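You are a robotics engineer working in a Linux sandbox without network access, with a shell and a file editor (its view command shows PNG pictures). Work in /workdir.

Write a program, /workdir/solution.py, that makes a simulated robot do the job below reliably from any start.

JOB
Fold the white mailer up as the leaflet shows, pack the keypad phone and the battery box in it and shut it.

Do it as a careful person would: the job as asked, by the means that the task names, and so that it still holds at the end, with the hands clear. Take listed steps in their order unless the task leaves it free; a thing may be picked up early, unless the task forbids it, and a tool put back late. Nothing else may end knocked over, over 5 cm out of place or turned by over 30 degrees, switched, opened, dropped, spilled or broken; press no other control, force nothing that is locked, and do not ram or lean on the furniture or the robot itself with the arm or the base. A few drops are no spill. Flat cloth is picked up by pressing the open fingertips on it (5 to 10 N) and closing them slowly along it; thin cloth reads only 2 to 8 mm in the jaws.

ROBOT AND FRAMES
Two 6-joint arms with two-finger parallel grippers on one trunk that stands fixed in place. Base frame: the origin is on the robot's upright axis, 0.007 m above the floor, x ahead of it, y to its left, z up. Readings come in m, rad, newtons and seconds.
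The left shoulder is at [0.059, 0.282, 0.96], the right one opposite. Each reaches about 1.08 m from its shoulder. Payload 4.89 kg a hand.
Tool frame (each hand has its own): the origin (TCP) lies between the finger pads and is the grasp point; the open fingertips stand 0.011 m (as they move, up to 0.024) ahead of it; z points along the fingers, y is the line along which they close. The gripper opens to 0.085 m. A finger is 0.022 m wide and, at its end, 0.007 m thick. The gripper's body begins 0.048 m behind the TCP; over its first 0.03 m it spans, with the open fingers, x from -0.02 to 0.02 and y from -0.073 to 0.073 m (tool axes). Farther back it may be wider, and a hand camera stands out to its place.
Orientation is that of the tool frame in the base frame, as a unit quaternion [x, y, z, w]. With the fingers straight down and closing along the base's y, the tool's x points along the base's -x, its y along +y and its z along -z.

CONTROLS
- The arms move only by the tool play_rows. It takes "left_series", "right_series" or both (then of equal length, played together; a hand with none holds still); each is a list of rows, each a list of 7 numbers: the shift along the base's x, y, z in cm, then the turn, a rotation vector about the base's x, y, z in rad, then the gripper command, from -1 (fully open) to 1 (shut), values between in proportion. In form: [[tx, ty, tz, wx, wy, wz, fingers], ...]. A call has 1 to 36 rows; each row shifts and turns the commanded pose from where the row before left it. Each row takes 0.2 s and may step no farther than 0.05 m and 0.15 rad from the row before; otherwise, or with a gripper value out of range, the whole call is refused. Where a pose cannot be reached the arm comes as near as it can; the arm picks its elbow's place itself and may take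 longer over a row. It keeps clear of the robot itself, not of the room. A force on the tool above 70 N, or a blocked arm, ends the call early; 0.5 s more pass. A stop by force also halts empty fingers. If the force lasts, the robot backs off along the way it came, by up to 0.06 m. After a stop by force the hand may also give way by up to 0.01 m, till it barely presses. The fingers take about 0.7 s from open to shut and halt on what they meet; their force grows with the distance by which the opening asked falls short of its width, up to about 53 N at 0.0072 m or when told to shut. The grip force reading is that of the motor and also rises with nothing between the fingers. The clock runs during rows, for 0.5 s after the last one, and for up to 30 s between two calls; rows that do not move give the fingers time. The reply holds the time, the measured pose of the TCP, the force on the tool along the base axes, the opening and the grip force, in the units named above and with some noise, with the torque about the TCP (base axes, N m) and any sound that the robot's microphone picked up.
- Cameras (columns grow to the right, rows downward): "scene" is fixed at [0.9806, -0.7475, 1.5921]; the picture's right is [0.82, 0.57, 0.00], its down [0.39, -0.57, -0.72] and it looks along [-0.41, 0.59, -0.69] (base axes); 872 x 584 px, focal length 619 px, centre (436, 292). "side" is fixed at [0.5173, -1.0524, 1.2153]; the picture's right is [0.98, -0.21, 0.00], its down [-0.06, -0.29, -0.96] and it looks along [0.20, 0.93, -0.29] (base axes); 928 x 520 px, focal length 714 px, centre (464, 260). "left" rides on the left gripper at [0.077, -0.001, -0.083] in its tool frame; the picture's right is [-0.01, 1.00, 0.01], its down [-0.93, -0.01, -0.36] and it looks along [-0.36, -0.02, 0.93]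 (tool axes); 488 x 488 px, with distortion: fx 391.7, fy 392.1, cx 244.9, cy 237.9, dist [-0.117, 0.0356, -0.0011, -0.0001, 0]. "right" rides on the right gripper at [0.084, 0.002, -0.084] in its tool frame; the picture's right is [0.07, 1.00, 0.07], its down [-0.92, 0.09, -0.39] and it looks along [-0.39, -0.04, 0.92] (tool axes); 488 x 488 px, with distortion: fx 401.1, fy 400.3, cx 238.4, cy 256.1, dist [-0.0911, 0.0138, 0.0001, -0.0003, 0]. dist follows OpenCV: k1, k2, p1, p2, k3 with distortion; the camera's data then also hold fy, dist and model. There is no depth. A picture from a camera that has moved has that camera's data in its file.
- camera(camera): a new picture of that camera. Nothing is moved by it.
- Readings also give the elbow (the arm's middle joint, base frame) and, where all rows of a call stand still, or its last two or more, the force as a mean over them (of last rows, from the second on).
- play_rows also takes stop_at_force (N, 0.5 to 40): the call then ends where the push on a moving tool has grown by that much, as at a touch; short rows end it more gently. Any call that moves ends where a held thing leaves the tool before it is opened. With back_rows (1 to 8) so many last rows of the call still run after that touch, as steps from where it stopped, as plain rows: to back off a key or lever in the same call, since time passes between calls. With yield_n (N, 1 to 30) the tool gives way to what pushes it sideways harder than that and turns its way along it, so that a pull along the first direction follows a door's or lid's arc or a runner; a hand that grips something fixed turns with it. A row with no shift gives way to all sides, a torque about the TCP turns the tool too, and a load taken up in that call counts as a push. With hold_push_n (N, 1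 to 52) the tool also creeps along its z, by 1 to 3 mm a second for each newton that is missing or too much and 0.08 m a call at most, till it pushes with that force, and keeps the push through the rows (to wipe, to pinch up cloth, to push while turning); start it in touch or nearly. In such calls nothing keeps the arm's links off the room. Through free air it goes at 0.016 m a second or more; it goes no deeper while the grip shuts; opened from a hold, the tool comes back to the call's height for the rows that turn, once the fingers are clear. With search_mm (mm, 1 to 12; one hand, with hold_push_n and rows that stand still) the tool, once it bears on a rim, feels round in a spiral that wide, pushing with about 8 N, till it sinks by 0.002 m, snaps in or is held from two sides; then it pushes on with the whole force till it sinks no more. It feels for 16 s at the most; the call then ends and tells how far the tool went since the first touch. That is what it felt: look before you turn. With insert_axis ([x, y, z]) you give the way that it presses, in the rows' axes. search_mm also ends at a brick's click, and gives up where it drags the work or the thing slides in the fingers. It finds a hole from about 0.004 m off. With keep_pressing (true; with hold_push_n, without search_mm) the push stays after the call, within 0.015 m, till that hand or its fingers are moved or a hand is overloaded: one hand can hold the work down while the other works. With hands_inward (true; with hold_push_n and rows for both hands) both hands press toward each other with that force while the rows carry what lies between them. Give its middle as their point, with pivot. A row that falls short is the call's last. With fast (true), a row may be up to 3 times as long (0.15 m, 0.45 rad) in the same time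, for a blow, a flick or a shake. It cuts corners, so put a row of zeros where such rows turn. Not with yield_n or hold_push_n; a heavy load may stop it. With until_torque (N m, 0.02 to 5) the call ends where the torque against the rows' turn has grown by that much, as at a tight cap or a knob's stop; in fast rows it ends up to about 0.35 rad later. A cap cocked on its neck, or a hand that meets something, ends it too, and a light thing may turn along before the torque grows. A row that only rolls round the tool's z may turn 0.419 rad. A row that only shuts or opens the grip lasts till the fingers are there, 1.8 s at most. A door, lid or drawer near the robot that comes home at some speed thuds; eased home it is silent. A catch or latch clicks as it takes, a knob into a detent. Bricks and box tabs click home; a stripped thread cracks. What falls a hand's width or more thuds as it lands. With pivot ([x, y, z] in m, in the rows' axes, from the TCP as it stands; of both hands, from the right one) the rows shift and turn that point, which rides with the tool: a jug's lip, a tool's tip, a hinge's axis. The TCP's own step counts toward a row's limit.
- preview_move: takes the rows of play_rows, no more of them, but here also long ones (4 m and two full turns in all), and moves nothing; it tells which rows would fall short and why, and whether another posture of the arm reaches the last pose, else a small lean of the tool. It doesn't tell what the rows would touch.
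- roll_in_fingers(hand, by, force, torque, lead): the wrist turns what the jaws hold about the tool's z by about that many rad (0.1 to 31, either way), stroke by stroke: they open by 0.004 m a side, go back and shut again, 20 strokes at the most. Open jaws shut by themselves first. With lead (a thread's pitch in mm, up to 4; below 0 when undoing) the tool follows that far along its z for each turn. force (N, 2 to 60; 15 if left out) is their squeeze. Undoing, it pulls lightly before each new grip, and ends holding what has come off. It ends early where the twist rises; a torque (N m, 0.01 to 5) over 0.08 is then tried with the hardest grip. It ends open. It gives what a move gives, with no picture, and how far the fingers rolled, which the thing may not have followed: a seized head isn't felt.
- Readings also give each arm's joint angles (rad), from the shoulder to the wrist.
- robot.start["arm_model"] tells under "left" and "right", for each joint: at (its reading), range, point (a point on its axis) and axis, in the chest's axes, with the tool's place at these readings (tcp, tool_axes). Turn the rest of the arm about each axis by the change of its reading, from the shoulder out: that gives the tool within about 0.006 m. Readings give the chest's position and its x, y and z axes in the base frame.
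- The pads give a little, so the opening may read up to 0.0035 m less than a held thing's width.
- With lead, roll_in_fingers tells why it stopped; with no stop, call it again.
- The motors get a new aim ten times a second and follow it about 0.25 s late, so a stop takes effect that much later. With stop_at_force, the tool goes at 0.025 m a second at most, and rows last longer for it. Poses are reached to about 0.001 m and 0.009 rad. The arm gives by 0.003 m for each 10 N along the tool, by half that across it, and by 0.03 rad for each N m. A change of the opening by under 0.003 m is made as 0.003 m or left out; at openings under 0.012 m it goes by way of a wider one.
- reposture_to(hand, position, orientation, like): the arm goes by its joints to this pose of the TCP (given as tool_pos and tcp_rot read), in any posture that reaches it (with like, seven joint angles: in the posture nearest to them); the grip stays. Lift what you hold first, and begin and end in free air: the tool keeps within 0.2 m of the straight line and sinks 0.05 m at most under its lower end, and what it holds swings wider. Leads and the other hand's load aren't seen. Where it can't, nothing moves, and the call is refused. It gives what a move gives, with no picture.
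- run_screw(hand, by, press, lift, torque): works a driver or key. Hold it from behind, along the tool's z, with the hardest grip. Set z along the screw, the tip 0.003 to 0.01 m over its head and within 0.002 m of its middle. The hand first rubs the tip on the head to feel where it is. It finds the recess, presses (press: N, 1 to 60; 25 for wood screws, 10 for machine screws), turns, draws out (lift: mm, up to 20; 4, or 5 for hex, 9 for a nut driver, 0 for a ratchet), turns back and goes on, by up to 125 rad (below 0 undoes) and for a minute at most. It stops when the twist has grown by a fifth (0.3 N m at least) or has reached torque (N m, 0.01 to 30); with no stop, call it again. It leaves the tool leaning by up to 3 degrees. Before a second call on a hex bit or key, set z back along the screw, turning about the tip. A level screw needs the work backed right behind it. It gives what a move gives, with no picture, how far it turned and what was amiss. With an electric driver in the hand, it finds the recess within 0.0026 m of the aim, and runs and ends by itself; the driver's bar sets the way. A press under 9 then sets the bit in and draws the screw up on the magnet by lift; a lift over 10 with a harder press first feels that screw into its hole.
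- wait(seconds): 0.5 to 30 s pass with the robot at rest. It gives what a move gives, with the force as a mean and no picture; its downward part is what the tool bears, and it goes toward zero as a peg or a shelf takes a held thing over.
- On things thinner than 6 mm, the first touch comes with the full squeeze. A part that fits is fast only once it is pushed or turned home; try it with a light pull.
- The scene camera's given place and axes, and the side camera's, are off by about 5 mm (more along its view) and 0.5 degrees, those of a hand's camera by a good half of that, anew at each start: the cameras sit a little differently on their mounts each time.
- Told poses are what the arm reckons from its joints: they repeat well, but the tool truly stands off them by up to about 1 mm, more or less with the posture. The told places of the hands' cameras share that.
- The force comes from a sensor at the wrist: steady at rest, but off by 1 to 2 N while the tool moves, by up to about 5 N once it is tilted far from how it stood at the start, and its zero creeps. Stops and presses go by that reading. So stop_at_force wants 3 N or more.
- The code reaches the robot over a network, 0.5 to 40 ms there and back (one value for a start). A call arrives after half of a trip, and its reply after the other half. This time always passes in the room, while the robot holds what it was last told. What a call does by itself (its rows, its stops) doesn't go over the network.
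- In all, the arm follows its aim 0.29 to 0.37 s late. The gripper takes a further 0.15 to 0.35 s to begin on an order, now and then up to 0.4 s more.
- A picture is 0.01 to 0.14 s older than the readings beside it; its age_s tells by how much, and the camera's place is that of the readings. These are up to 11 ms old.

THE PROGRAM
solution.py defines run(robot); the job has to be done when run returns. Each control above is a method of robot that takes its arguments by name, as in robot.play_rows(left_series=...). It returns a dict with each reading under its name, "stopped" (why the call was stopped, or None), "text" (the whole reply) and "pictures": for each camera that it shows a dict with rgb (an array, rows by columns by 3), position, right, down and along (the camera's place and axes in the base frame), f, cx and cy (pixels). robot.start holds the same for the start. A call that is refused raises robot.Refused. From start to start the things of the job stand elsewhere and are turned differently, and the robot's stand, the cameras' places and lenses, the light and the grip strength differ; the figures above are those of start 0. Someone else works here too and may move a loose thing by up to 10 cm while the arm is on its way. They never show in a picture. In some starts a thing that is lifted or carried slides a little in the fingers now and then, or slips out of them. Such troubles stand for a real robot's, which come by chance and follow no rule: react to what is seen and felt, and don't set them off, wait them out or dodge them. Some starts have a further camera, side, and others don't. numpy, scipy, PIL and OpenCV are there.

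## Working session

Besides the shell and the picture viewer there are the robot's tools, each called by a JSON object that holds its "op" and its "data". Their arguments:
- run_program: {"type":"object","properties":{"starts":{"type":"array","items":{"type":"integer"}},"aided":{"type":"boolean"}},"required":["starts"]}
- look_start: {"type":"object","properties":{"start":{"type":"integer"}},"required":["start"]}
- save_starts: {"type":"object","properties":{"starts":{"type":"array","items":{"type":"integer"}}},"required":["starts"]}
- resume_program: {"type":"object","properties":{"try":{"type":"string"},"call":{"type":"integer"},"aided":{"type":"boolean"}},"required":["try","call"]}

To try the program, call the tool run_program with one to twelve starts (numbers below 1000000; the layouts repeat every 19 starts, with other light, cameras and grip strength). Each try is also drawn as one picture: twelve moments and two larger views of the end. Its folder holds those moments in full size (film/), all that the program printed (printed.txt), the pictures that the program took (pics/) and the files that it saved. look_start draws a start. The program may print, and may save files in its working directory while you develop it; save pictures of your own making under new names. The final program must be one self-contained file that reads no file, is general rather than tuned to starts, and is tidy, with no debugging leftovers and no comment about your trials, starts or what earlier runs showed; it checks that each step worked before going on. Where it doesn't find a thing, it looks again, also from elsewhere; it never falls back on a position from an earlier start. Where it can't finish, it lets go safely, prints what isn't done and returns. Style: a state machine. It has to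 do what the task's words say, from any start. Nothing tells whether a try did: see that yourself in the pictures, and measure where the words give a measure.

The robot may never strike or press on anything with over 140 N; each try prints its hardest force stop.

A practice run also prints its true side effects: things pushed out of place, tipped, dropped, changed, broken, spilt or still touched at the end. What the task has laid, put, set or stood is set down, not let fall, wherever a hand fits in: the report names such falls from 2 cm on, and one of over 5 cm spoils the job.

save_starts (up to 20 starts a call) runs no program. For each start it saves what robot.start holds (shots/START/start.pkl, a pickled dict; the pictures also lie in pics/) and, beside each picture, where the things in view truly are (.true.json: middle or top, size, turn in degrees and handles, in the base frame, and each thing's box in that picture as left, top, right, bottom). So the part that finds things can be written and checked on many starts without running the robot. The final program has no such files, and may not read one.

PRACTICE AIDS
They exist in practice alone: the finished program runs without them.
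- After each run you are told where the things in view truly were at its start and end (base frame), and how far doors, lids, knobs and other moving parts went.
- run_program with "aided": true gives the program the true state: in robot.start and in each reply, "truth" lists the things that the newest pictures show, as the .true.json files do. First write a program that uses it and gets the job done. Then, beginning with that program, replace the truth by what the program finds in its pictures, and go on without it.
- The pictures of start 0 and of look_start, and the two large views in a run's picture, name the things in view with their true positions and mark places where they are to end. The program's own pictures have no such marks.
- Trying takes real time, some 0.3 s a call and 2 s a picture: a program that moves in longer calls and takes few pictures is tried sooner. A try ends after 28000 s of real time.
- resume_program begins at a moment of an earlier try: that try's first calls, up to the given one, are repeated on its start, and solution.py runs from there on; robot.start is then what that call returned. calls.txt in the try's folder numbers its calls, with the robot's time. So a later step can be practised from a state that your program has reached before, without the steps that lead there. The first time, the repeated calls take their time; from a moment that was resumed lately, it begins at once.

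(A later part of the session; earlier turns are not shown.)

```bash
cd /workdir && cat src/e_plan.py src/f_job.py
```

```text
# ---------------------------------------------------------------- sliding the flat blank into place
# Two shut fingertips in opposite inner corners cage the blank, so that it follows the hands.

EDGE_Y = -35.0
LAST_PULL = 55.0
CAGE_CORNER = np.array([145.0, 66.5])
CAGES = [np.array(signs) for signs in ((1, 1), (1, -1), (-1, 1), (-1, -1))]
UPRIGHT_REACH = 330.0, 900.0


def distance_to_segment(points, a, b):
    run = b - a
    share = np.clip(((points - a) * run).sum(-1) / (run * run).sum(-1), 0, 1)
    return np.linalg.norm(points - a - share[..., None] * run, axis=-1)


def crowding(points, table, items):
    """How much too near the points along the last but one axis come to fixed things, and to the loose ones."""
    fixed = np.maximum(20 - table.room_at(points), 0).sum(-1)
    loose = sum(np.maximum(22 - item.distance(points), 0).max(-1) for item in items)
    return fixed + loose


def working_outline():
    """Points that must be free while the blank is pulled over the edge and folded."""
    beside_lid = [(side * x, y) for side in (-1, 1) for x in (120, 160, 200) for y in (215, 255)]
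    return np.vstack([OUTLINE[::5], OUTLINE[::5] - (0, LAST_PULL), np.array(beside_lid) - (0, LAST_PULL)])


def plan_slide(blank, table, items, arm_base):
    """The cheapest way to a working place at the table's edge: a list of (cage, frames), or None.

    A cage is given by the signs of the right hand's corner.
    """
    start = table.edge.to_local(blank.origin)
    goal_depth = LAST_PULL - EDGE_Y
    us, vs, yaws = start[0] + np.arange(-400, 401, 20), goal_depth + np.arange(0, 241, 20), np.arange(-180, 180, 7.5)
    u, v, yaw = np.meshgrid(us, vs, yaws, indexing="ij")

    def placed(points):
        x, y = np.transpose(points)
        c, s = cos(yaw)[..., None], sin(yaw)[..., None]
        along = u[..., None] + c * x - s * y
        return table.edge.to_base(np.stack([along, v[..., None] + s * x + c * y, 0 * along], -1))

    def span(hand, points):
        return np.linalg.norm(points[..., :2] - arm_base[hand], axis=-1)

    first = (len(us) // 2, np.abs(vs - start[1]).argmin(), np.abs(wrap(yaws + table.edge.yaw - blank.yaw)).argmin())
    toll = 1 + (crowding(placed(OUTLINE[::5]), table, items) / 2) ** 2
    node = np.arange((len(CAGES) + 1) * u.size).reshape(-1, *u.shape)
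    links = []
    for layer, cage in zip(node, CAGES):
        tips = dict(zip(HANDS, np.moveaxis(placed([-cage * CAGE_CORNER, cage * CAGE_CORNER]), -2, 0)))
        able = np.ones(u.shape, bool)
        for hand, other in (HANDS, HANDS[::-1]):
            able &= (span(hand, tips[hand]) > UPRIGHT_REACH[0]) & (span(hand, tips[hand]) < UPRIGHT_REACH[1] - 20)
            able &= table.edge.to_local(tips[hand])[..., 1] > 12
            able &= distance_to_segment(tips[hand][..., :2], arm_base[other], tips[other][..., :2]) > 210
        able &= tips["left"][..., 1] > tips["right"][..., 1] - 100
        links.append((layer[able], node[-1][able], np.full(able.sum(), 25.0)))
        for axis in range(3):
            both = able & np.roll(able, 1, axis) & ((axis == 2) | (np.indices(u.shape)[axis] > 0))
            links.append((layer[both], np.roll(layer, 1, axis)[both], (toll + np.roll(toll, 1, axis))[both] / 2))
    tails, heads, tolls = map(np.concatenate, zip(*links))
    graph = sparse.csr_matrix((tolls, (tails, heads)), shape=(node.size, node.size))
    cost, before = sparse.csgraph.dijkstra(graph, False, node[-1][first], return_predecessors=True)

    goals = np.s_[:, 0, len(yaws) // 2]
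    strain = sum(np.maximum(span(hand, placed([(0, 110 - LAST_PULL)])[goals])[:, 0] - 740, 0) ** 2
                 + np.maximum(400 - span(hand, placed([(side * SIDE_END, 0)])[goals])[:, 0], 0) ** 2
                 for side, hand in HAND_OF_SIDE.items())
    total = cost[node[-1][goals]] + strain / 30 + 2 * crowding(placed(working_outline())[goals], table, items) ** 2
    if not np.isfinite(total.min()):
        return None
    legs, at = [], node[-1][goals][total.argmin()]
    while at >= 0:
        layer, *cell = np.unravel_index(at, node.shape)
        if layer == len(CAGES):
            frames = []
        else:
            if not frames:
                legs.insert(0, (CAGES[layer], frames))
            cell = tuple(cell)
            frames.insert(0, Frame(*table.edge.to_base((u[cell], v[cell], 0)), table.edge.yaw + yaw[cell]))
        at = before[at]
    if legs:
        last = legs[-1][1][-1]
        legs[-1][1].append(Frame(*last.to_base((0, -LAST_PULL, 0)), last.yaw))
    return legs


# ---------------------------------------------------------------- skills

class Bench:
    """What is known of the work, and the moves that several steps share."""

    def __init__(self, robot):
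        self.rig = Rig(robot)
        self.box = None
        self.table = None
        self.folds = dict.fromkeys(PANELS, 0.0)
        self.items = {}
        self.packed = []

    @property
    def fixed_cameras(self):
        return [camera for camera in self.rig.mounts if camera not in HANDS]

    def go(self, hand, *poses, **options):
        self.go_both({hand: poses}, **options)

    def go_both(self, ways, **options):
        if not self.rig.move_hands(ways, **options):
            raise Trouble("a hand did not get through: " + str(self.rig.reading["stopped"] or "out of reach"))
        for hand in ways:
            if self.rig.aim[hand][2] > self.box.origin[2] + 68 and np.linalg.norm(self.rig.force(hand)) < 2.5:
                self.rig.trim(hand)

    def way_to(self, hand, pose, clearance):
        """Up to a height over the table, across, and down to the pose."""
        aim, level = self.rig.aim[hand], self.box.origin[2] + clearance
        return [shifted(aim, z=max(aim[2], level)), shifted(pose, z=max(pose[2], level)), pose]

    def rest_pose(self, hand):
        """Drawn back in front of its shoulder."""
        return np.r_[self.rig.arm_base[hand] + (290, 0), self.rig.shoulder_height + 100, 180, 0, 0, 0]

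    def viewpoint(self, hand, target, distance, turn=0.0, lean=0.0):
        """A pose from which the hand's camera looks at the target."""
        heading = self.rig.easy_heading(hand, target) + turn
        pose = np.r_[target, heading, lean * unit(heading), 0]
        for _ in range(40):
            pose[:3] = target + tool_of(pose)[1].apply([0.3 * distance - 80, 0, 107 - 0.95 * distance])
            if self.rig.stretch(hand, pose) < 0.95:
                break
            pose[4:6] += unit(heading - turn)
        return pose

    def feel_top(self, hand, pose):
        """Lower the fingertips from a pose until they touch; the height of what they met."""
        if self.rig.move(hand, shifted(pose, (0, 0, -35)), speed=12, stop_at_force=4):
            raise Trouble("the fingers did not find the table")
        return self.rig.pose(hand, pose[6])[2] - sole(pose)

    def observe(self, *free):
        """Look at the mailer, and bring its place and the named folds up to date."""
        hands = [hand for hand in HANDS if self.rig.aim[hand][2] > self.box.origin[2] + 190]
        views = [self.rig.look(camera) for camera in (*self.fixed_cameras, *hands)]
        self.box, self.folds, support = fit_mailer(views, self.box, self.folds, free)
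        return support

    def aside(self, side):
        """Where a hand waits beside the mailer, with its camera on it."""
        tip = (side * 200, -40, 270) if self.packed else (side * 180, -70, 200)
        return self.box.pose(tip, FRONT, (side * 32, -8))

    def hold(self, side, x, y, lean=22, force=30, turn=0, clearance=90):
        """Press the flat card onto the table with one hand's shut fingertips."""
        pose = self.box.pose((side * x, y, CARD), FRONT + side * turn, (side * lean, 0))
        pose = self.rig.within_reach(HAND_OF_SIDE[side], pose)
        self.bear_down(HAND_OF_SIDE[side], shifted(pose, (0, 0, sole(pose))), force, clearance)

    def pushing(self, out, across, hinge, angle, radius, lean=0.0, side_lean=0.0):
        """The pose in which the shut fingertips' corner lies against the outside of a panel folded to an angle.

        Flat, the panel runs from its hinge (distance, height) in the direction out.
        """
        corner = hinge + radius * unit(angle) + (CARD / 2 + 3) * unit(angle - 90)
        reach, height = corner - 3 * unit(90 - lean) + 8 * unit(-lean)
        sideways = np.abs(unit(out + 90))
        return self.box.pose((*(reach * unit(out) + across * sideways), height), FRONT if out == BACK else out,
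                             lean * unit(out) + side_lean * sideways)

    def let_go(self, side):
        """Unload a pressing hand along the way in which it is loaded, and lift it."""
        hand = HAND_OF_SIDE[side]
        unloaded = self.rig.pose(hand, self.rig.aim[hand][6])
        unloaded[3:] = self.rig.aim[hand][3:]
        self.go(hand, unloaded, shifted(unloaded, (0, 0, 12)), speed=50)

    def nearer_side(self, point):
        return min((-1, 1), key=lambda side: np.linalg.norm(point[:2] - self.rig.arm_base[HAND_OF_SIDE[side]]))

    def under_flap(self, side, angle):
        """Fingertips hooked under the side of the tuck flap, with lid and back wall raised to an angle."""
        y, z = (WALL_Y, 6) + 185 * unit(angle) + np.interp(angle, [0, 90, 130], [0, 12, 6]) * unit(angle - 90)
        x, lean = np.interp(angle, [70, 120], [62, 20]), np.interp(angle, [70, 120], [40, 15])
        return self.box.pose((side * x, y, z), FRONT, (side * lean, np.interp(angle, [50, 80, 120], [0, 10, 0])))

    def behind_ear(self, wall, side, angle):
        """The pose in which the shut fingertips touch the foot of an ear that is folded to an angle."""
        if wall == "front":
            end, radius = -1, 36
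            lean = np.interp(angle, [0, 60, 110, 160], [10, 25, 25, 15]), np.interp(angle, [0, 160], [-14, 8])
        else:
            end, radius = 1, np.interp(angle, [20, 90], [42, 36])
            lean = np.interp(angle, [20, 110, 160], [42, 28, 15]), np.interp(angle, [0, 90, 160], [0, -10, -16])
        normal = unit(angle - 90)
        x, y = (EAR_X, -WALL_Y) + radius * unit(angle) + (4.5 + np.abs(normal) @ (5, 8)) * normal
        pose = self.box.pose((side * x, -end * y, CARD + 3), FRONT, (side * lean[0], lean[1]))
        return shifted(pose, (0, 0, sole(pose)))

    def behind_side(self, side, angle):
        """Shut fingertips against the far end of a side's panels, which rise to 90 degrees and then bend over."""
        lean = np.interp(angle, [15, 50, 110, 170], [0, 20, 15, 5])
        if angle <= 90:
            point = (SIDE_X, CARD / 2) + 111 * unit(angle)
        else:
            point = (SIDE_X, CARD / 2 + WALL_H) + np.interp(angle, [90, 170], [52, 48]) * unit(angle)
        x, z = point + np.interp(angle, [0, 60, 90, 135, 170], [18, 13, 10, 8, 7]) * unit(angle - 90)
        y = np.interp(angle, [14, 35, 90], [-48, -38, 10])
        return self.box.pose((side * x, y, z), FRONT, (side * lean, np.interp(angle, [30, 80], [-40, -35])))

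    def astride_side(self, side, angle, slack):
        """One finger outside a side's outer wall, the other on its inner wall, which hangs in by an angle.

        Toward the end the inner finger draws upward, which helps the tabs over the floor.
        """
        lean, radius = np.interp(angle, [-10, 10, 60, 85], [4, 8, 8, 0]), np.interp(angle, [10, 55, 90], [42, 46, 33])
        inner = (SIDE_X - TOP_W, CARD / 2 + WALL_H) - radius * unit(angle) + CARD / 2 * unit(angle + 90)
        opening = (SIDE_X + CARD / 2 + slack - inner[0]) / cos(lean)
        x, z = inner + opening / 2 * unit(-lean)
        return self.box.pose((side * x, 12, z + 5), FRONT, (side * lean, -35), opening)

    def grip_front(self, side):
        """Take the front wall by its upper edge and keep it upright."""
        hand = HAND_OF_SIDE[side]

        def at(y, z, opening):
            return self.box.pose((side * 45, y, z), FRONT + side * 90, (side * 12, 0), opening)

        self.go(hand, *self.way_to(hand, at(-WALL_Y - 6, 75, 32), 80), still=1)
        self.go(hand, at(-WALL_Y - 4, 30, 32), at(-WALL_Y, 30, 14), at(-WALL_Y, 30, 0), speed=80, still=3)

    def press_on(self, hand, *poses, **options):
        """Follow poses along which card may slip between the fingers.

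        The robot takes that for a loss and stops, which also ends the other hand's press; both are taken up again.
        """
        rig, other, poses = self.rig, OTHER[hand], list(poses)
        press = rig.aim[other]
        for _ in range(6):
            if rig.move(hand, *poses, **options):
                return
            if "left the tool" not in str(rig.reading["stopped"]):
                break
            passed = np.argmin([np.linalg.norm(pose[:3] - rig.aim[hand][:3]) for pose in poses])
            poses = poses[min(passed + 1, len(poses) - 1):]
            if rig.aim[other][2] > press[2] + 5:
                rig.move(other, press, speed=40)
        raise Trouble("a hand did not get through: " + str(rig.reading["stopped"] or "out of reach"))

    def release(self, side, opening=30, lift=50):
        """Open the fingers that grip a wall, and draw them off it."""
        hand = HAND_OF_SIDE[side]
        self.press_on(hand, shifted(self.rig.aim[hand], opening=opening), still=2)
        self.press_on(hand, shifted(self.rig.aim[hand], (0, 0, lift)), speed=120)

    def before_lid(self, side, angle):
        """Shut fingertips against the inside of the lid, which leans back from upright by an angle."""
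        return self.pushing(FRONT, side * 20, (-WALL_Y - 2, WALL_H + CARD / 2), 90 + angle, 88, 20 - 0.4 * angle, side * 8)

    def sight_item(self, name, hand, z=0.0):
        """Look for a thing with a hand's camera, and note where it is."""
        item = find_item(self.rig.look(hand), name, self.box.origin[2] + z, lambda p: True)
        self.items[name] = item or self.items[name]
        return item

    def over_item(self, hand, item, height, opening):
        poses = [item.frame.pose((0, 0, height), heading, opening=opening) for heading in (RIGHT, LEFT)]
        return min(poses, key=lambda pose: abs(wrap(pose[3] - self.rig.easy_heading(hand, pose))))

    def grip_gently(self, hand, width):
        """Shut the fingers step by step until they meet something."""
        for opening in np.arange(width + 6, ITEM_WIDTHS[0], -3.2):
            self.go(hand, shifted(self.rig.aim[hand], opening=opening), still=1)
            print(opening, self.rig.opening(hand), self.rig.reading[hand + "_grasp_force"])
            if self.rig.opening(hand) > opening + 1.2:
                return
        raise Trouble("there was nothing between the fingers")

    def pick(self, name):
        """Take a thing from the table by its long sides; returns the hand that holds it."""
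        hand = HAND_OF_SIDE[self.nearer_side(self.items[name].frame.origin)]
        view = shifted(self.viewpoint(hand, self.items[name].frame.origin, 330), opening=85)
        self.go(hand, *self.way_to(hand, view, 200), still=1)
        item = self.sight_item(name, hand)
        print(item.frame.origin, item.frame.yaw, item.length, item.width)
        self.go(hand, self.over_item(hand, item, 90, 85), still=1)
        item = self.sight_item(name, hand) or item
        print(item.frame.origin, item.frame.yaw, item.length, item.width)
        self.go(hand, self.over_item(hand, item, 30, 80), self.over_item(hand, item, 4, 80), speed=150)
        self.grip_gently(hand, item.width)
        self.go(hand, shifted(self.rig.aim[hand], (0, 0, 15)), speed=60)
        return hand

    def swung(self, pose, lid, flap=0.0):
        """A pose given for the upright lid and flap, as it goes along when they fold by these angles."""
        return self.pitched(self.pitched(pose, WALL_Y, RIM_Z + LID_L, flap), WALL_Y, RIM_Z, lid)

    def astride_flap(self, side, depth, opening, lid, flap=0.0):
        """Fingers over the flap's end by a depth."""
        pose = self.box.pose((side * 38, WALL_Y, RIM_Z + LID_L + FLAP_L - depth), FRONT + side * 90, (side * 8, 0), opening)
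        return self.swung(pose, lid, flap)

    def behind_wing(self, side, angle, lid):
        """Shut fingertips against a wing of the lid that is folded to an angle."""
        lean = np.interp(angle, [20, 110, 160], [35, 28, 15]), np.interp(angle, [0, 90, 160], [0, -10, -16])
        normal = unit(angle - 90)
        x, y = (WING_X, -WALL_Y) + 37 * unit(angle) + (4.5 + np.abs(normal) @ (5, 8)) * normal
        return self.swung(self.box.pose((side * x, -y, RIM_Z + 58), FRONT, (side * lean[0], lean[1])), lid)

    def astride_lid(self, side, lid, flap, lean, slack=0.0, widest=70.0):
        """The front fingertip on the outside of the flap, the back one a slack behind the lid."""
        crease = (WALL_Y, RIM_Z) + LID_L * unit(90 + lid)
        front = crease + 34 * unit(90 + lid + flap) + (CARD / 2 + 5 * max(cos(lid + flap - lean), 0)) * unit(lid + flap)
        opening = min(widest, (CARD / 2 + slack - (front - crease) @ unit(lid)) / cos(lean - lid))
        y, z = front + opening / 2 * unit(lean)
        return self.box.pose((0, y, z), FRONT + side * 90, (side * 3, -lean), opening)

    def hold_rim(self, side):
        """Press the box onto the table by the top of a side wall."""
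        pose = self.box.pose((side * (SIDE_X + 5), -15, RIM_Z), FRONT + side * 90, (side * 17, 0))
        self.bear_down(HAND_OF_SIDE[side], pose, 32, 110, self.box.axes @ (side * 12, 0, 0))

    def bear_down(self, hand, touch, force, clearance, swerve=np.zeros(3)):
        """Go past the pose of first touch until the arm's give makes the force; then ease the sideways load."""
        self.go(hand, *self.way_to(hand, shifted(touch, swerve + (0, 0, 35)), clearance), still=2)
        unloaded = self.rig.force(hand)
        self.go(hand, shifted(touch, (0, 0, 12)), shifted(touch, (0, 0, -force / 2.1)), speed=40, still=2)
        self.go(hand, shifted(self.rig.aim[hand], (0.28, 0.28, 0) * (self.rig.force(hand) - unloaded)))

    def grip_flap(self, side, depth):
        hand, lid = HAND_OF_SIDE[side], self.folds["lid"]
        self.go(hand, *self.way_to(hand, self.astride_flap(side, -20, 36, lid), 235), still=1)
        self.go(hand, *(self.astride_flap(side, depth, opening, lid) for opening in (20, 0)), speed=100, still=3)

    def on_lid(self, side, lid, distance, opening, lean):
        """The back fingertip on the outside of the lid, at a distance from its hinge."""
        touch = (WALL_Y, RIM_Z) + distance * unit(90 + lid) + CARD / 2 * unit(lid)
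        y, z = touch + (5 if opening == 0 else -opening / 2) * unit(lean)
        return self.box.pose((0, y, z), FRONT + side * 90, (side * 3, -lean), opening)

    def at_front_edge(self, side, angle, squeeze):
        """The edge of the shut fingertips on the cut edge of the front wall, pushed toward its crease."""
        y, z = (WALL_Y, CARD / 2) + (WALL_H - squeeze) * unit(angle) + CARD / 2 * unit(angle - 90)
        return self.box.pose((side * 26, -y - 5, z), FRONT + side * 90)

    def pitched(self, pose, y, z, angle):
        """A pose turned toward the front about a line that runs along the mailer's x."""
        tcp, rot = tool_of(pose)
        pivot = self.box.to_base((0, y, z))
        turn = Rotation.from_rotvec(angle * self.box.axes[:, 0], degrees=True)
        return pose_of(pivot + turn.apply(tcp - pivot), turn * rot, pose[6])

    def step_aside(self, *sides, clearance=100):
        self.go_both({HAND_OF_SIDE[side]: self.way_to(HAND_OF_SIDE[side], self.aside(side), clearance) for side in sides},
                     still=1)
```

```bash
cd /workdir && cat src/g_steps.py src/z_dev.py build.py ed.py lg
```

```text
# ---------------------------------------------------------------- the job

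class Job(Bench):
    """The state machine: each state is a method that returns the name of the next."""

    def __init__(self, robot):
        super().__init__(robot)
        self.state = "survey"

    def advance(self):
        self.state = getattr(self, self.state)()

    def survey(self):
        rig = self.rig
        heights = rig.shoulder_height - np.arange(120, 340, 50)
        self.box, support = max((find_blank(rig.look(camera), heights) for camera in self.fixed_cameras),
                                key=lambda found: found[1])
        middle = self.box.to_base((0, WALL_Y, 0))
        views = []
        for hand, other in (HANDS, HANDS[::-1]):
            self.go_both({hand: [self.viewpoint(hand, middle, 520, lean=12)], other: [self.rest_pose(other)]}, still=1)
            views.append(rig.look(hand))
        self.go(HANDS[1], self.rest_pose(HANDS[1]))
        views += map(rig.look, self.fixed_cameras)
        self.box, _, support = fit_mailer(views, self.box, {}, reaches=(25, 16, 8, 4, 2), height=True,
                                          mounts=[view.mount for view in views])
        self.table = Table(views, self.box)
        for name in ITEM_LENGTHS:
            for view in views:
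                self.items[name] = self.items.get(name) or find_item(
                    view, name, self.box.origin[2], lambda p: self.table.edge.to_local(p)[1] > 0 and self.table.room_at(p) > 0)
        print(support, self.table.clarity, {n: i and i.frame.origin for n, i in self.items.items()})
        return "measure"

    def slide_blank(self):
        rig = self.rig
        for cage, frames in plan_slide(self.box, self.table, [i for i in self.items.values() if i], rig.arm_base):
            def caging(side, frame, slack, lift):
                hand = HAND_OF_SIDE[side]
                pose = rig.within_reach(hand, frame.pose((*(side * cage * (CAGE_CORNER + slack)), 0), headings[side]))
                return shifted(pose, z=tops[side] + sole(pose) + lift)

            def twist(side, heading):
                spots = [frame.pose((*(side * cage * CAGE_CORNER), 0), heading) for frame in frames]
                return max(abs(wrap(spot[3] - rig.easy_heading(HAND_OF_SIDE[side], spot))) for spot in spots)

            def both(way, **options):
                self.go_both({hand: way(side) for side, hand in HAND_OF_SIDE.items()}, **options)

            headings = {side: min((FRONT, BACK), key=lambda heading: twist(side, heading)) for side in (-1, 1)}
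            tops = dict.fromkeys((-1, 1), self.box.origin[2])
            loose, tight = (7, 14), (-0.9, -0.4)
            both(lambda side: self.way_to(HAND_OF_SIDE[side], caging(side, self.box, loose, 12), 70))
            for side, hand in HAND_OF_SIDE.items():
                tops[side] = self.feel_top(hand, rig.aim[hand])
            both(lambda side: [caging(side, self.box, slack, -0.5) for slack in (loose, tight)], speed=25)
            both(lambda side: [caging(side, frame, tight, -0.3) for frame in frames], speed=110)
            both(lambda side: [caging(side, frames[-1], (5, 5), lift) for lift in (0, 70)])
            self.box = frames[-1]
            print(self.observe())
        return "measure"

    def measure(self):
        rig = self.rig
        middle = self.box.to_base((0, 30, 0))
        views = []
        for hand, other in (HANDS, HANDS[::-1]):
            self.go(other, self.rest_pose(other))
            for turn, distance, lean in ((-75, 300, 0), (75, 300, 0), (0, 400, 20)):
                self.go(hand, self.viewpoint(hand, middle, distance, turn, lean), still=1)
                views.append(rig.look(hand))
        self.go(HANDS[1], self.rest_pose(HANDS[1]))
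        views += map(rig.look, self.fixed_cameras)
        probe = rig.within_reach("left", self.box.pose((-40, 15, 15), FRONT))
        self.go("left", *self.way_to("left", probe, 90))
        self.box.origin[2] = self.feel_top("left", probe) - CARD
        self.go("left", probe)
        self.box, _, support = fit_mailer(views, self.box, {}, reaches=(10, 6, 3, 2, 2), mounts=list(rig.mounts.values()))
        self.table = Table(views, self.box)
        print(support, self.box.origin, self.box.yaw, self.table.edge.to_local(self.box.to_base([(-200, 0, 0), (200, 0, 0)])))
        return "lift_front"

    def fold_front(self):
        side = -self.lid_side
        hand = HAND_OF_SIDE[side]
        way = [self.pushing(FRONT, side * 45, (WALL_Y, CARD / 2), a, 50, np.interp(a, [30, 130], [35, 10]), side * 8)
               for a in np.linspace(21, 148, 11)]
        self.go(hand, *self.way_to(hand, shifted(way[0], self.box.axes @ (0, -32, 0)), 90))
        self.go(hand, *way, speed=60)
        self.rig.wait(6)
        self.go(hand, *way[-2:2:-1], speed=110)
        self.go(hand, *self.way_to(hand, self.aside(side), 120))
        self.folds["front"] = 85
        print(self.observe("front"), self.folds["front"])
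        return "fold_back"

    def raise_back(self):
        side = self.lid_side
        hand = HAND_OF_SIDE[side]
        self.hold(-side, 30, 92, lean=15, turn=70)
        way = [self.pushing(FRONT, side * 30, (-WALL_Y, CARD / 2) + 2 * WALL_Y * unit(angle),
                            angle + np.interp(angle, [0, 6, 66], [21, self.folds["front"], self.folds["front"] + 10]),
                            48, 35, side * 8) for angle in range(0, 67, 6)]
        self.go(hand, *self.way_to(hand, shifted(way[0], self.box.axes @ (0, -32, 0)), 50))
        self.go(hand, *way, speed=100, still=10)
        self.go(hand, *way[-2:3:-1], shifted(way[4], self.box.axes @ (0, -30, 0)), speed=100)
        self.let_go(-side)
        self.go(HAND_OF_SIDE[-side], *self.way_to(HAND_OF_SIDE[-side], self.aside(-side), 130))
        self.hold(side, 40, 18, clearance=140)
        self.folds.update(back=26)
        print(self.observe("front", "back", "lid"), self.folds["front"], self.folds["back"], self.folds["lid"])
        return "fold_front"

    def fold_back(self):
        side = self.lid_side
        hand = HAND_OF_SIDE[side]
        self.hold(-side, 180, 10, lean=15)
        self.let_go(side)

        def at(a, r):
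            return self.pushing(BACK, -side * 10, (WALL_Y, CARD / 2), a, r, 0, side * 8)

        rising = [self.under_flap(side, a) for a in range(10, 131, 10)]
        self.go(hand, *self.way_to(hand, self.aside(side), 120))
        self.go(hand, shifted(rising[0], self.box.axes @ (side * 110, 0, 0)), rising[0])
        self.go(hand, *rising, speed=150)
        self.go(hand, at(138, 150), at(141, 100), at(144, 52), at(148, 50), speed=110)
        self.rig.wait(6)
        self.go(hand, at(140, 52), at(135, 170), *rising[:4:-1], speed=170)
        self.go(hand, shifted(self.rig.aim[hand], self.box.axes @ (side * 130, 0, 0)), self.aside(side))
        self.folds.update(back=83)
        print(self.observe("front", "back", "lid"), [self.folds[k] for k in ("front", "back", "lid")])
        self.side = -side
        return "fold_ears"

    def fold_ears(self):
        side = self.side
        hand = HAND_OF_SIDE[side]
        self.let_go(side)
        self.step_aside(side)
        self.hold(-side, 38, -6, turn=90)
        for wall in ("back", "front"):
            way = [self.behind_ear(wall, side, a) for a in range(-15, 166, 15)]
            self.go(hand, *self.way_to(hand, shifted(way[0], self.box.axes @ (side * 40, 0, 3)), 75))
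            self.go(hand, *way, speed=70)
            self.rig.wait(4)
            self.go(hand, *way[-2:4:-1], speed=100)
            self.go(hand, shifted(way[5], self.box.axes @ (side * 60, 0, 30)))
            self.folds[wall + " ear", side] = 90
        self.step_aside(side)
        print(self.observe("front", "back", ("front ear", side), ("back ear", side)), [self.folds[k] for k in ("front", "back", ("front ear", side), ("back ear", side))])
        if self.folds["front ear", -side] < 45:
            self.side = -side
            return "fold_ears"
        return "roll_side"

    def roll_side(self):
        rig, side = self.rig, self.side
        hand, helper = HAND_OF_SIDE[side], HAND_OF_SIDE[-side]
        first = self.folds["inner", -side] < 45
        if first:
            self.let_go(-side)
        self.grip_front(-side)
        if first:
            def by_wing(x, y):
                return self.box.pose((side * x, y, 122), FRONT, (side * 40, 0))

            self.go(hand, by_wing(175, 95))
            self.go(hand, by_wing(112, 95), by_wing(112, 52), speed=90, still=6)
            self.go(hand, by_wing(112, 95), by_wing(190, 95), speed=140)
        way = [self.behind_side(side, angle) for angle in np.linspace(13, 169, 18)]
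        grip = rig.aim[helper]
        self.go_both({hand: self.way_to(hand, shifted(way[0], self.box.axes @ (0, -35, 0)), 75),
                      helper: [self.pitched(grip, WALL_Y, 0, -angle) for angle in range(3, 16, 3)]})
        self.go(hand, way[0], speed=60)
        self.go(helper, grip, speed=40)
        self.go(hand, *way, speed=100)
        self.go(hand, self.astride_side(side, -10, 6), speed=25, still=2)
        way = [self.astride_side(side, angle, 4 * (angle < 20)) for angle in (10, 30, 50, 65, 75, 83, 90)]
        pinch = shifted(way[-1], opening=6)
        self.press_on(hand, *way[:3], speed=30)
        for pose in way[3:-1]:
            self.press_on(hand, pose, speed=30)
        self.press_on(hand, pinch, speed=30, still=2)
        if rig.opening(hand) > 12:
            raise Trouble("the inner wall did not come down")
        self.press_on(hand, shifted(pinch, z=self.box.origin[2] - 10), speed=20, still=2)
        self.folds.update({(panel, side): 90.0 for panel in ("outer", "top", "inner")}, front=89, back=88)
        if first:
            self.release(-side)
            way = [self.before_lid(-side, angle) for angle in range(-12, 49, 12)]
            self.go(helper, shifted(way[0], self.box.axes @ (0, -40, 0)), still=2)
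            self.go(helper, *way, speed=90, still=10)
            self.go(helper, *way[::-1], self.aside(-side), speed=160)
            self.folds["lid"] = -20
        self.press_on(hand, shifted(pinch, z=self.box.origin[2] + 11), speed=60)
        self.release(side, lift=70)
        self.step_aside(side)
        if first:
            print(self.observe("front", "back", "lid"), self.folds["lid"])
            self.side = -side
            return "roll_side"
        self.release(-side)
        self.go(helper, self.aside(-side))
        print(self.observe("front", "back", "lid"), self.folds["lid"])
        return "pack"

    def pack(self):
        rig = self.rig
        for name in ITEM_LENGTHS:
            hand = self.pick(name)
            side = 1 if hand == "right" else -1
            grip = rig.aim[hand][6]

            def at(x, z, opening=grip):
                return self.box.pose((side * x, -2.5, z), FRONT + side * 90, opening=opening)

            self.go(hand, at(200, 20), at(190, 85), at(0, 85), at(0, 45), speed=150)
            rig.move(hand, at(0, 19), speed=20, stop_at_force=4)
            self.press_on(hand, shifted(rig.aim[hand], (0, 0, 1), opening=rig.opening(hand) + 7), still=2)
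            self.go(hand, shifted(rig.aim[hand], (0, 0, 70)), at(20, 150, 85), still=1)
            item = self.sight_item(name, hand, CARD + Item.HEIGHT * (name != "phone"))
            print(item and (self.box.to_local(item.frame.origin), item.frame.yaw - self.box.yaw, item.length, item.width))
            self.packed.append(name)
            self.step_aside(side)
        print(self.observe("lid"), self.folds["lid"])
        return "fold_wing"

    def fold_wing(self):
        side = self.side
        hand, helper, lid = HAND_OF_SIDE[side], HAND_OF_SIDE[-side], self.folds["lid"]
        self.grip_flap(-side, 63)
        way = [self.behind_wing(side, angle, lid) for angle in range(-15, 166, 15)]
        self.go(hand, shifted(way[0], self.box.axes @ (side * 70, 12, 0)), shifted(way[0], self.box.axes @ (0, 12, 0)), still=1)
        self.go(hand, *way[:5], speed=70)
        self.go(hand, *way[5:9], speed=70)
        self.go(hand, *way[9:], speed=70)
        self.rig.wait(4)
        self.go(hand, *way[-2:4:-1], speed=100)
        self.go(hand, shifted(way[5], self.box.axes @ (side * 60, 0, 0)), self.aside(side))
        self.press_on(helper, self.astride_flap(-side, 63, 26, lid), still=2)
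        self.press_on(helper, self.astride_flap(-side, -25, 26, lid), speed=150)
        self.go(helper, *self.way_to(helper, self.aside(-side), 240))
        self.folds["wing", side] = 92
        print(self.observe("lid", ("wing", side)), self.folds["lid"], self.folds["wing", side])
        self.side = -side
        return "fold_wing" if self.folds["wing", -side] < 45 else "fold_flap"

    def fold_flap(self):
        side = self.side = self.lid_side
        hand = HAND_OF_SIDE[side]
        self.hold_rim(-side)
        self.grip_flap(side, 44)
        for lid, flap in np.linspace((self.folds["lid"], 0), (-48, 96), 4)[1:]:
            self.press_on(hand, self.astride_flap(side, 44, 0, lid, flap), speed=40)
        self.rig.wait(5)
        self.press_on(hand, self.astride_flap(side, 44, 0, -30, 70), self.astride_flap(side, 44, 0, -15, 54), speed=60)
        self.press_on(hand, self.astride_flap(side, 44, 26, -15, 54), still=2)
        self.press_on(hand, self.astride_flap(side, -25, 26, -15, 54), speed=150)
        self.go(hand, *self.way_to(hand, self.aside(side), 240))
        self.folds.update(lid=-20, flap=54)
        print(self.observe("lid", "flap"), self.folds["lid"], self.folds["flap"])
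        return "tuck_flap"

    def tuck_flap(self):
        side = self.side
        hand = HAND_OF_SIDE[side]
        way = [self.astride_lid(side, lid, flap, -8, widest=0)
               for lid, flap in np.linspace((self.folds["lid"], self.folds["flap"]), (10, 63), 4)]
        self.go(hand, *self.way_to(hand, shifted(way[0], self.box.axes @ (0, 14, 0)), 235))
        self.go(hand, *way, speed=50)
        self.go(hand, self.astride_lid(side, 10, 63, -8, 30), speed=25, still=1)
        for step in ((20, 68, -5, 20), (30, 78, 0, 10), (38, 92, 5, 3), (43, 108, 9), (48, 123, 13), (58, 124, 19), (68, 120, 24)):
            self.press_on(hand, self.astride_lid(side, *step), speed=25)
        self.press_on(hand, self.on_lid(side, 70, 64, 70, 20), speed=25)
        self.press_on(hand, *(self.on_lid(side, lid, 64, 70, 0.6 * (90 - lid) - 3) for lid in (75, 82, 89)), speed=30)
        self.go(hand, shifted(self.rig.aim[hand], (0, 0, 30)), speed=50)
        self.rig.wait(3)
        self.folds.update(lid=88, flap=90)
        return "press_lid"

    def press_lid(self):
        side = self.side
        hand = HAND_OF_SIDE[side]
        self.let_go(-side)
        self.go(OTHER[hand], self.aside(-side))
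        above = shifted(self.on_lid(side, 90, 92, 0, 0), (0, 0, 25))
        self.go(hand, above, still=3)
        self.go(hand, shifted(above, (0, 0, -27)), speed=30, still=2)
        self.go(hand, shifted(above, (0, 0, -33)), speed=30, still=2)
        self.rig.wait(3)
        self.go(hand, above, self.aside(side))
        print(self.observe("lid"), self.folds["lid"])
        return None

    def lift_front(self):
        rig = self.rig
        side = self.lid_side = self.nearer_side(self.box.to_base((0, FLAP_END, 0)))
        hand = HAND_OF_SIDE[side]
        self.go_both({HAND_OF_SIDE[s]: self.way_to(HAND_OF_SIDE[s], self.aside(s), 100) for s in (-1, 1)})
        above = shifted(self.at_front_edge(side, 0, -6), (0, 0, 10))
        self.go(hand, *self.way_to(hand, above, 90))
        table = self.feel_top(hand, above) - 0.3
        self.hold(-side, 0, 15, lean=25, force=42, turn=70)
        self.go(hand, shifted(above, z=table), shifted(self.at_front_edge(side, 0, 5), z=table), speed=20, still=2)
        self.go(hand, *(self.at_front_edge(side, angle, 4.5) for angle in range(4, 69, 4)), speed=30, still=2)
        self.go(hand, shifted(rig.aim[hand], self.box.axes @ (0, -50, 0)), speed=70)
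        self.let_go(-side)
        self.folds["front"] = 32
        print(self.observe("front"), self.folds["front"])
        return "raise_back"
import sys, pickle, time
np.set_printoptions(suppress=True, precision=1, linewidth=200)
SHORT={'front wall':'F','back wall':'B','lid':'L','tuck flap':'T','left front ear':'lfe','right front ear':'rfe','left back ear':'lbe','right back ear':'rbe','left outer wall':'lo','right outer wall':'ro','left wall top':'lt','right wall top':'rt','left inner wall':'li','right inner wall':'ri','left lid wing':'lw','right lid wing':'rw'}
class Spy:
    def __init__(s,robot):
        s.r=robot; s.start=robot.start; s.Refused=robot.Refused; s.n=0; s.T={}; s.fresh={}; s.take(robot.start); s.frame=None; s.job=None; s.shown={}
    def take(s,r):
        s.fresh={t['name']:t for t in r.get('truth',[])}; s.T.update(s.fresh)
    def __getattr__(s,name):
        def call(**kw):
            r=getattr(s.r,name)(**kw); s.n+=1; s.take(r)
            if name=='camera' and getattr(s.job,'box',None):
                j=s.job; c=kw['camera']
                pickle.dump(dict(camera=c,picture=r['pictures'][c],mount=j.rig.mounts[c].copy(),truth=dict(s.T),box=(*j.box.origin,j.box.yaw),folds=dict(j.folds),state=j.state,aim=dict(j.rig.aim)),open(f'v{s.n:03d}_{c}.pk','wb'))
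            return r
        return call
    def true_frame(s,z=None):
        m=s.T['white mailer']; return Frame(*(1000*np.array(m['centre'][:2])),1000*m['foot_top_z'][0] if z is None else z,m['yaw'])
    def angle(s,k): return s.T['white mailer '+[a for a,b in SHORT.items() if b==k][0]]['now']
    def log(s,rig,hands,tag):
        r=rig.reading; fr=getattr(s.job,'box',None) or s.frame or Frame(0,0,0,0); out=f"#{s.n} t{r['t']:.0f} {tag}"
        f3=lambda v,d=1:','.join(f'{x:.{d}f}' for x in v)
        for h in HANDS:
            F=rig.force(h)@fr.axes
            if h in hands:
                p=rig.pose(h,rig.aim[h][6]); out+=f" {h[0].upper()}({f3(fr.to_local(p[:3]),0)}) e({f3((p-rig.aim[h])[:3]@fr.axes,0)}) F({f3(F,0)})"+(f" w{rig.opening(h):.0f}" if rig.opening(h)>1 else '')
            elif np.linalg.norm(F)>4: out+=f" {h[0]}F({f3(F,0)})"
        if 'white mailer' in s.fresh:
            m=s.T['white mailer']; b=f"box({f3(fr.to_local(1000*np.array(m['centre'])),0)} {wrap(m['yaw']-fr.yaw):.0f}/{m['tilt']})"
            if s.shown.get('box')!=b: out+=' '+b
            s.shown['box']=b
        for k,v in SHORT.items():
            t=s.fresh.get('white mailer '+k)
            if t and abs(t['now']-s.shown.get(v,0))>0.5: out+=f" {v}={t['now']:.0f}"; s.shown[v]=t['now']
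        extra=[('touch' if 'as much as was asked' in l else l[:160]) for l in r['text'].split('\n') if not l.startswith(('left_','right_','chest','t:','left joints allow','right joints allow'))]
        print(out.replace('-0,','0,').replace('-0)','0)'),*extra)
def spy_on():
    move=Rig.move_hands; wait=Rig.wait
    def caller():
        f=sys._getframe(2)
        while f.f_code.co_name in('move','move_hands','go','go_both','both'): f=f.f_back
        return f.f_code.co_name
    def move_hands(rig,ways,**kw):
        ok=move(rig,ways,**kw)
        if not globals().get('QUIET'): rig.robot.log(rig,ways,caller())
        return ok
    def wait2(rig,t):
        wait(rig,t); rig.robot.log(rig,(),'wait')
    Rig.move_hands=move_hands; Rig.wait=wait2
def load_job(spy):
    if 'load' in CONF:
        import glob
        t,n=CONF['load'].split(':'); d=Unpick(open(glob.glob(f'/workdir/runs/{t}/s{int(n):03d}_*.pkl')[-1],'rb')).load()
        job=Job.__new__(Job); job.__dict__=d; job.rig.robot=spy; spy.n=int(n)
    else: job=Job(spy)
    for k,v in dict(packed=[]).items(): job.__dict__.setdefault(k,v)
    spy.job=job; return job
class Pick(pickle.Pickler):
    def persistent_id(s,o): return o.__name__ if isinstance(o,type) and o.__name__ in('Rig','Frame','View','Chart','Table','Item') else None
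class Unpick(pickle.Unpickler):
    def persistent_load(s,n): return globals()[n]
def save_job(spy,job):
    job.rig.robot=None
    with open(f's{spy.n:03d}_{job.state}.pkl','wb') as f: Pick(f).dump(job.__dict__)
    job.rig.robot=spy
def run(robot):
    sys.stdout=open('log.txt','w',buffering=1); t0=time.time(); print('begin',time.strftime('%X'))
    spy=Spy(robot); spy_on()
    try:
        if 'exp' in CONF:
            exec(open('/workdir/'+CONF['exp']).read(),globals()); experiment(spy)
        else:
            job=load_job(spy)
            if 'state' in CONF: job.state=CONF['state']
            while job.state and job.state!=CONF.get('until'):
                print('==',job.state); job.advance(); save_job(spy,job)
    except Exception:
        import traceback; print(' < '.join(f'{f.name}:{f.lineno}' for f in traceback.extract_tb(sys.exc_info()[2])[::-1]),repr(sys.exc_info()[1])[:300])
    print('real',round(time.time()-t0),time.strftime('%X'))
import sys,glob
parts=sorted(glob.glob('/workdir/src/[a-y]_*.py'))
code=''.join(open(p).read() for p in parts)
open('/workdir/lib.py','w').write(code)
if len(sys.argv)>1 and sys.argv[1]=='final':
    open('/workdir/solution.py','w').write(code)
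elif len(sys.argv)>1:
    conf=dict(a.split('=',1) for a in sys.argv[2:])
    open('/workdir/solution.py','w').write(code+'\nCONF='+repr(conf)+'\n'+open('/workdir/src/z_dev.py').read())
def sub(f,a,b,n=1):
    p='/workdir/src/'+[x for x in __import__('os').listdir('/workdir/src') if x.startswith(f+'_')][0]
    s=open(p).read(); assert a in s,('missing',a[:60]); assert n!=1 or s.count(a)==1,('many',a[:60]); open(p,'w').write(s.replace(a,b))
def put(f,code):
    """replace (or append) the methods/functions given in code"""
    import re
    p='/workdir/src/'+[x for x in __import__('os').listdir('/workdir/src') if x.startswith(f+'_')][0]
    s=open(p).read(); code=code.strip('\n')+'\n'; ind=re.match(' *',code).group()
    for blk in re.split(r'\n+(?=%sdef )'%ind,code):
        blk=blk.rstrip('\n')+'\n'; name=re.match(r' *def (\w+)',blk).group(1)
        m=re.search(r'^%sdef %s\(.*\n(?:(?:%s .*)?\n)*'%(ind,name,ind),s,re.M)
        if m:
            old=m.group(); s=s[:m.start()]+blk+old[len(old.rstrip('\n'))+1:]+s[m.end():]
        else: s=s.rstrip('\n')+('\n\n' if ind else '\n\n\n')+blk
    open(p,'w').write(s)
#!/bin/bash
for d in $(ls -d /workdir/runs/*|tail -${1:-1}); do echo $d $(cd $d; ls s*.pkl 2>/dev/null| sed 's/.pkl//'); grep -v '^  *[~^]*$' $d/log.txt; done
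```

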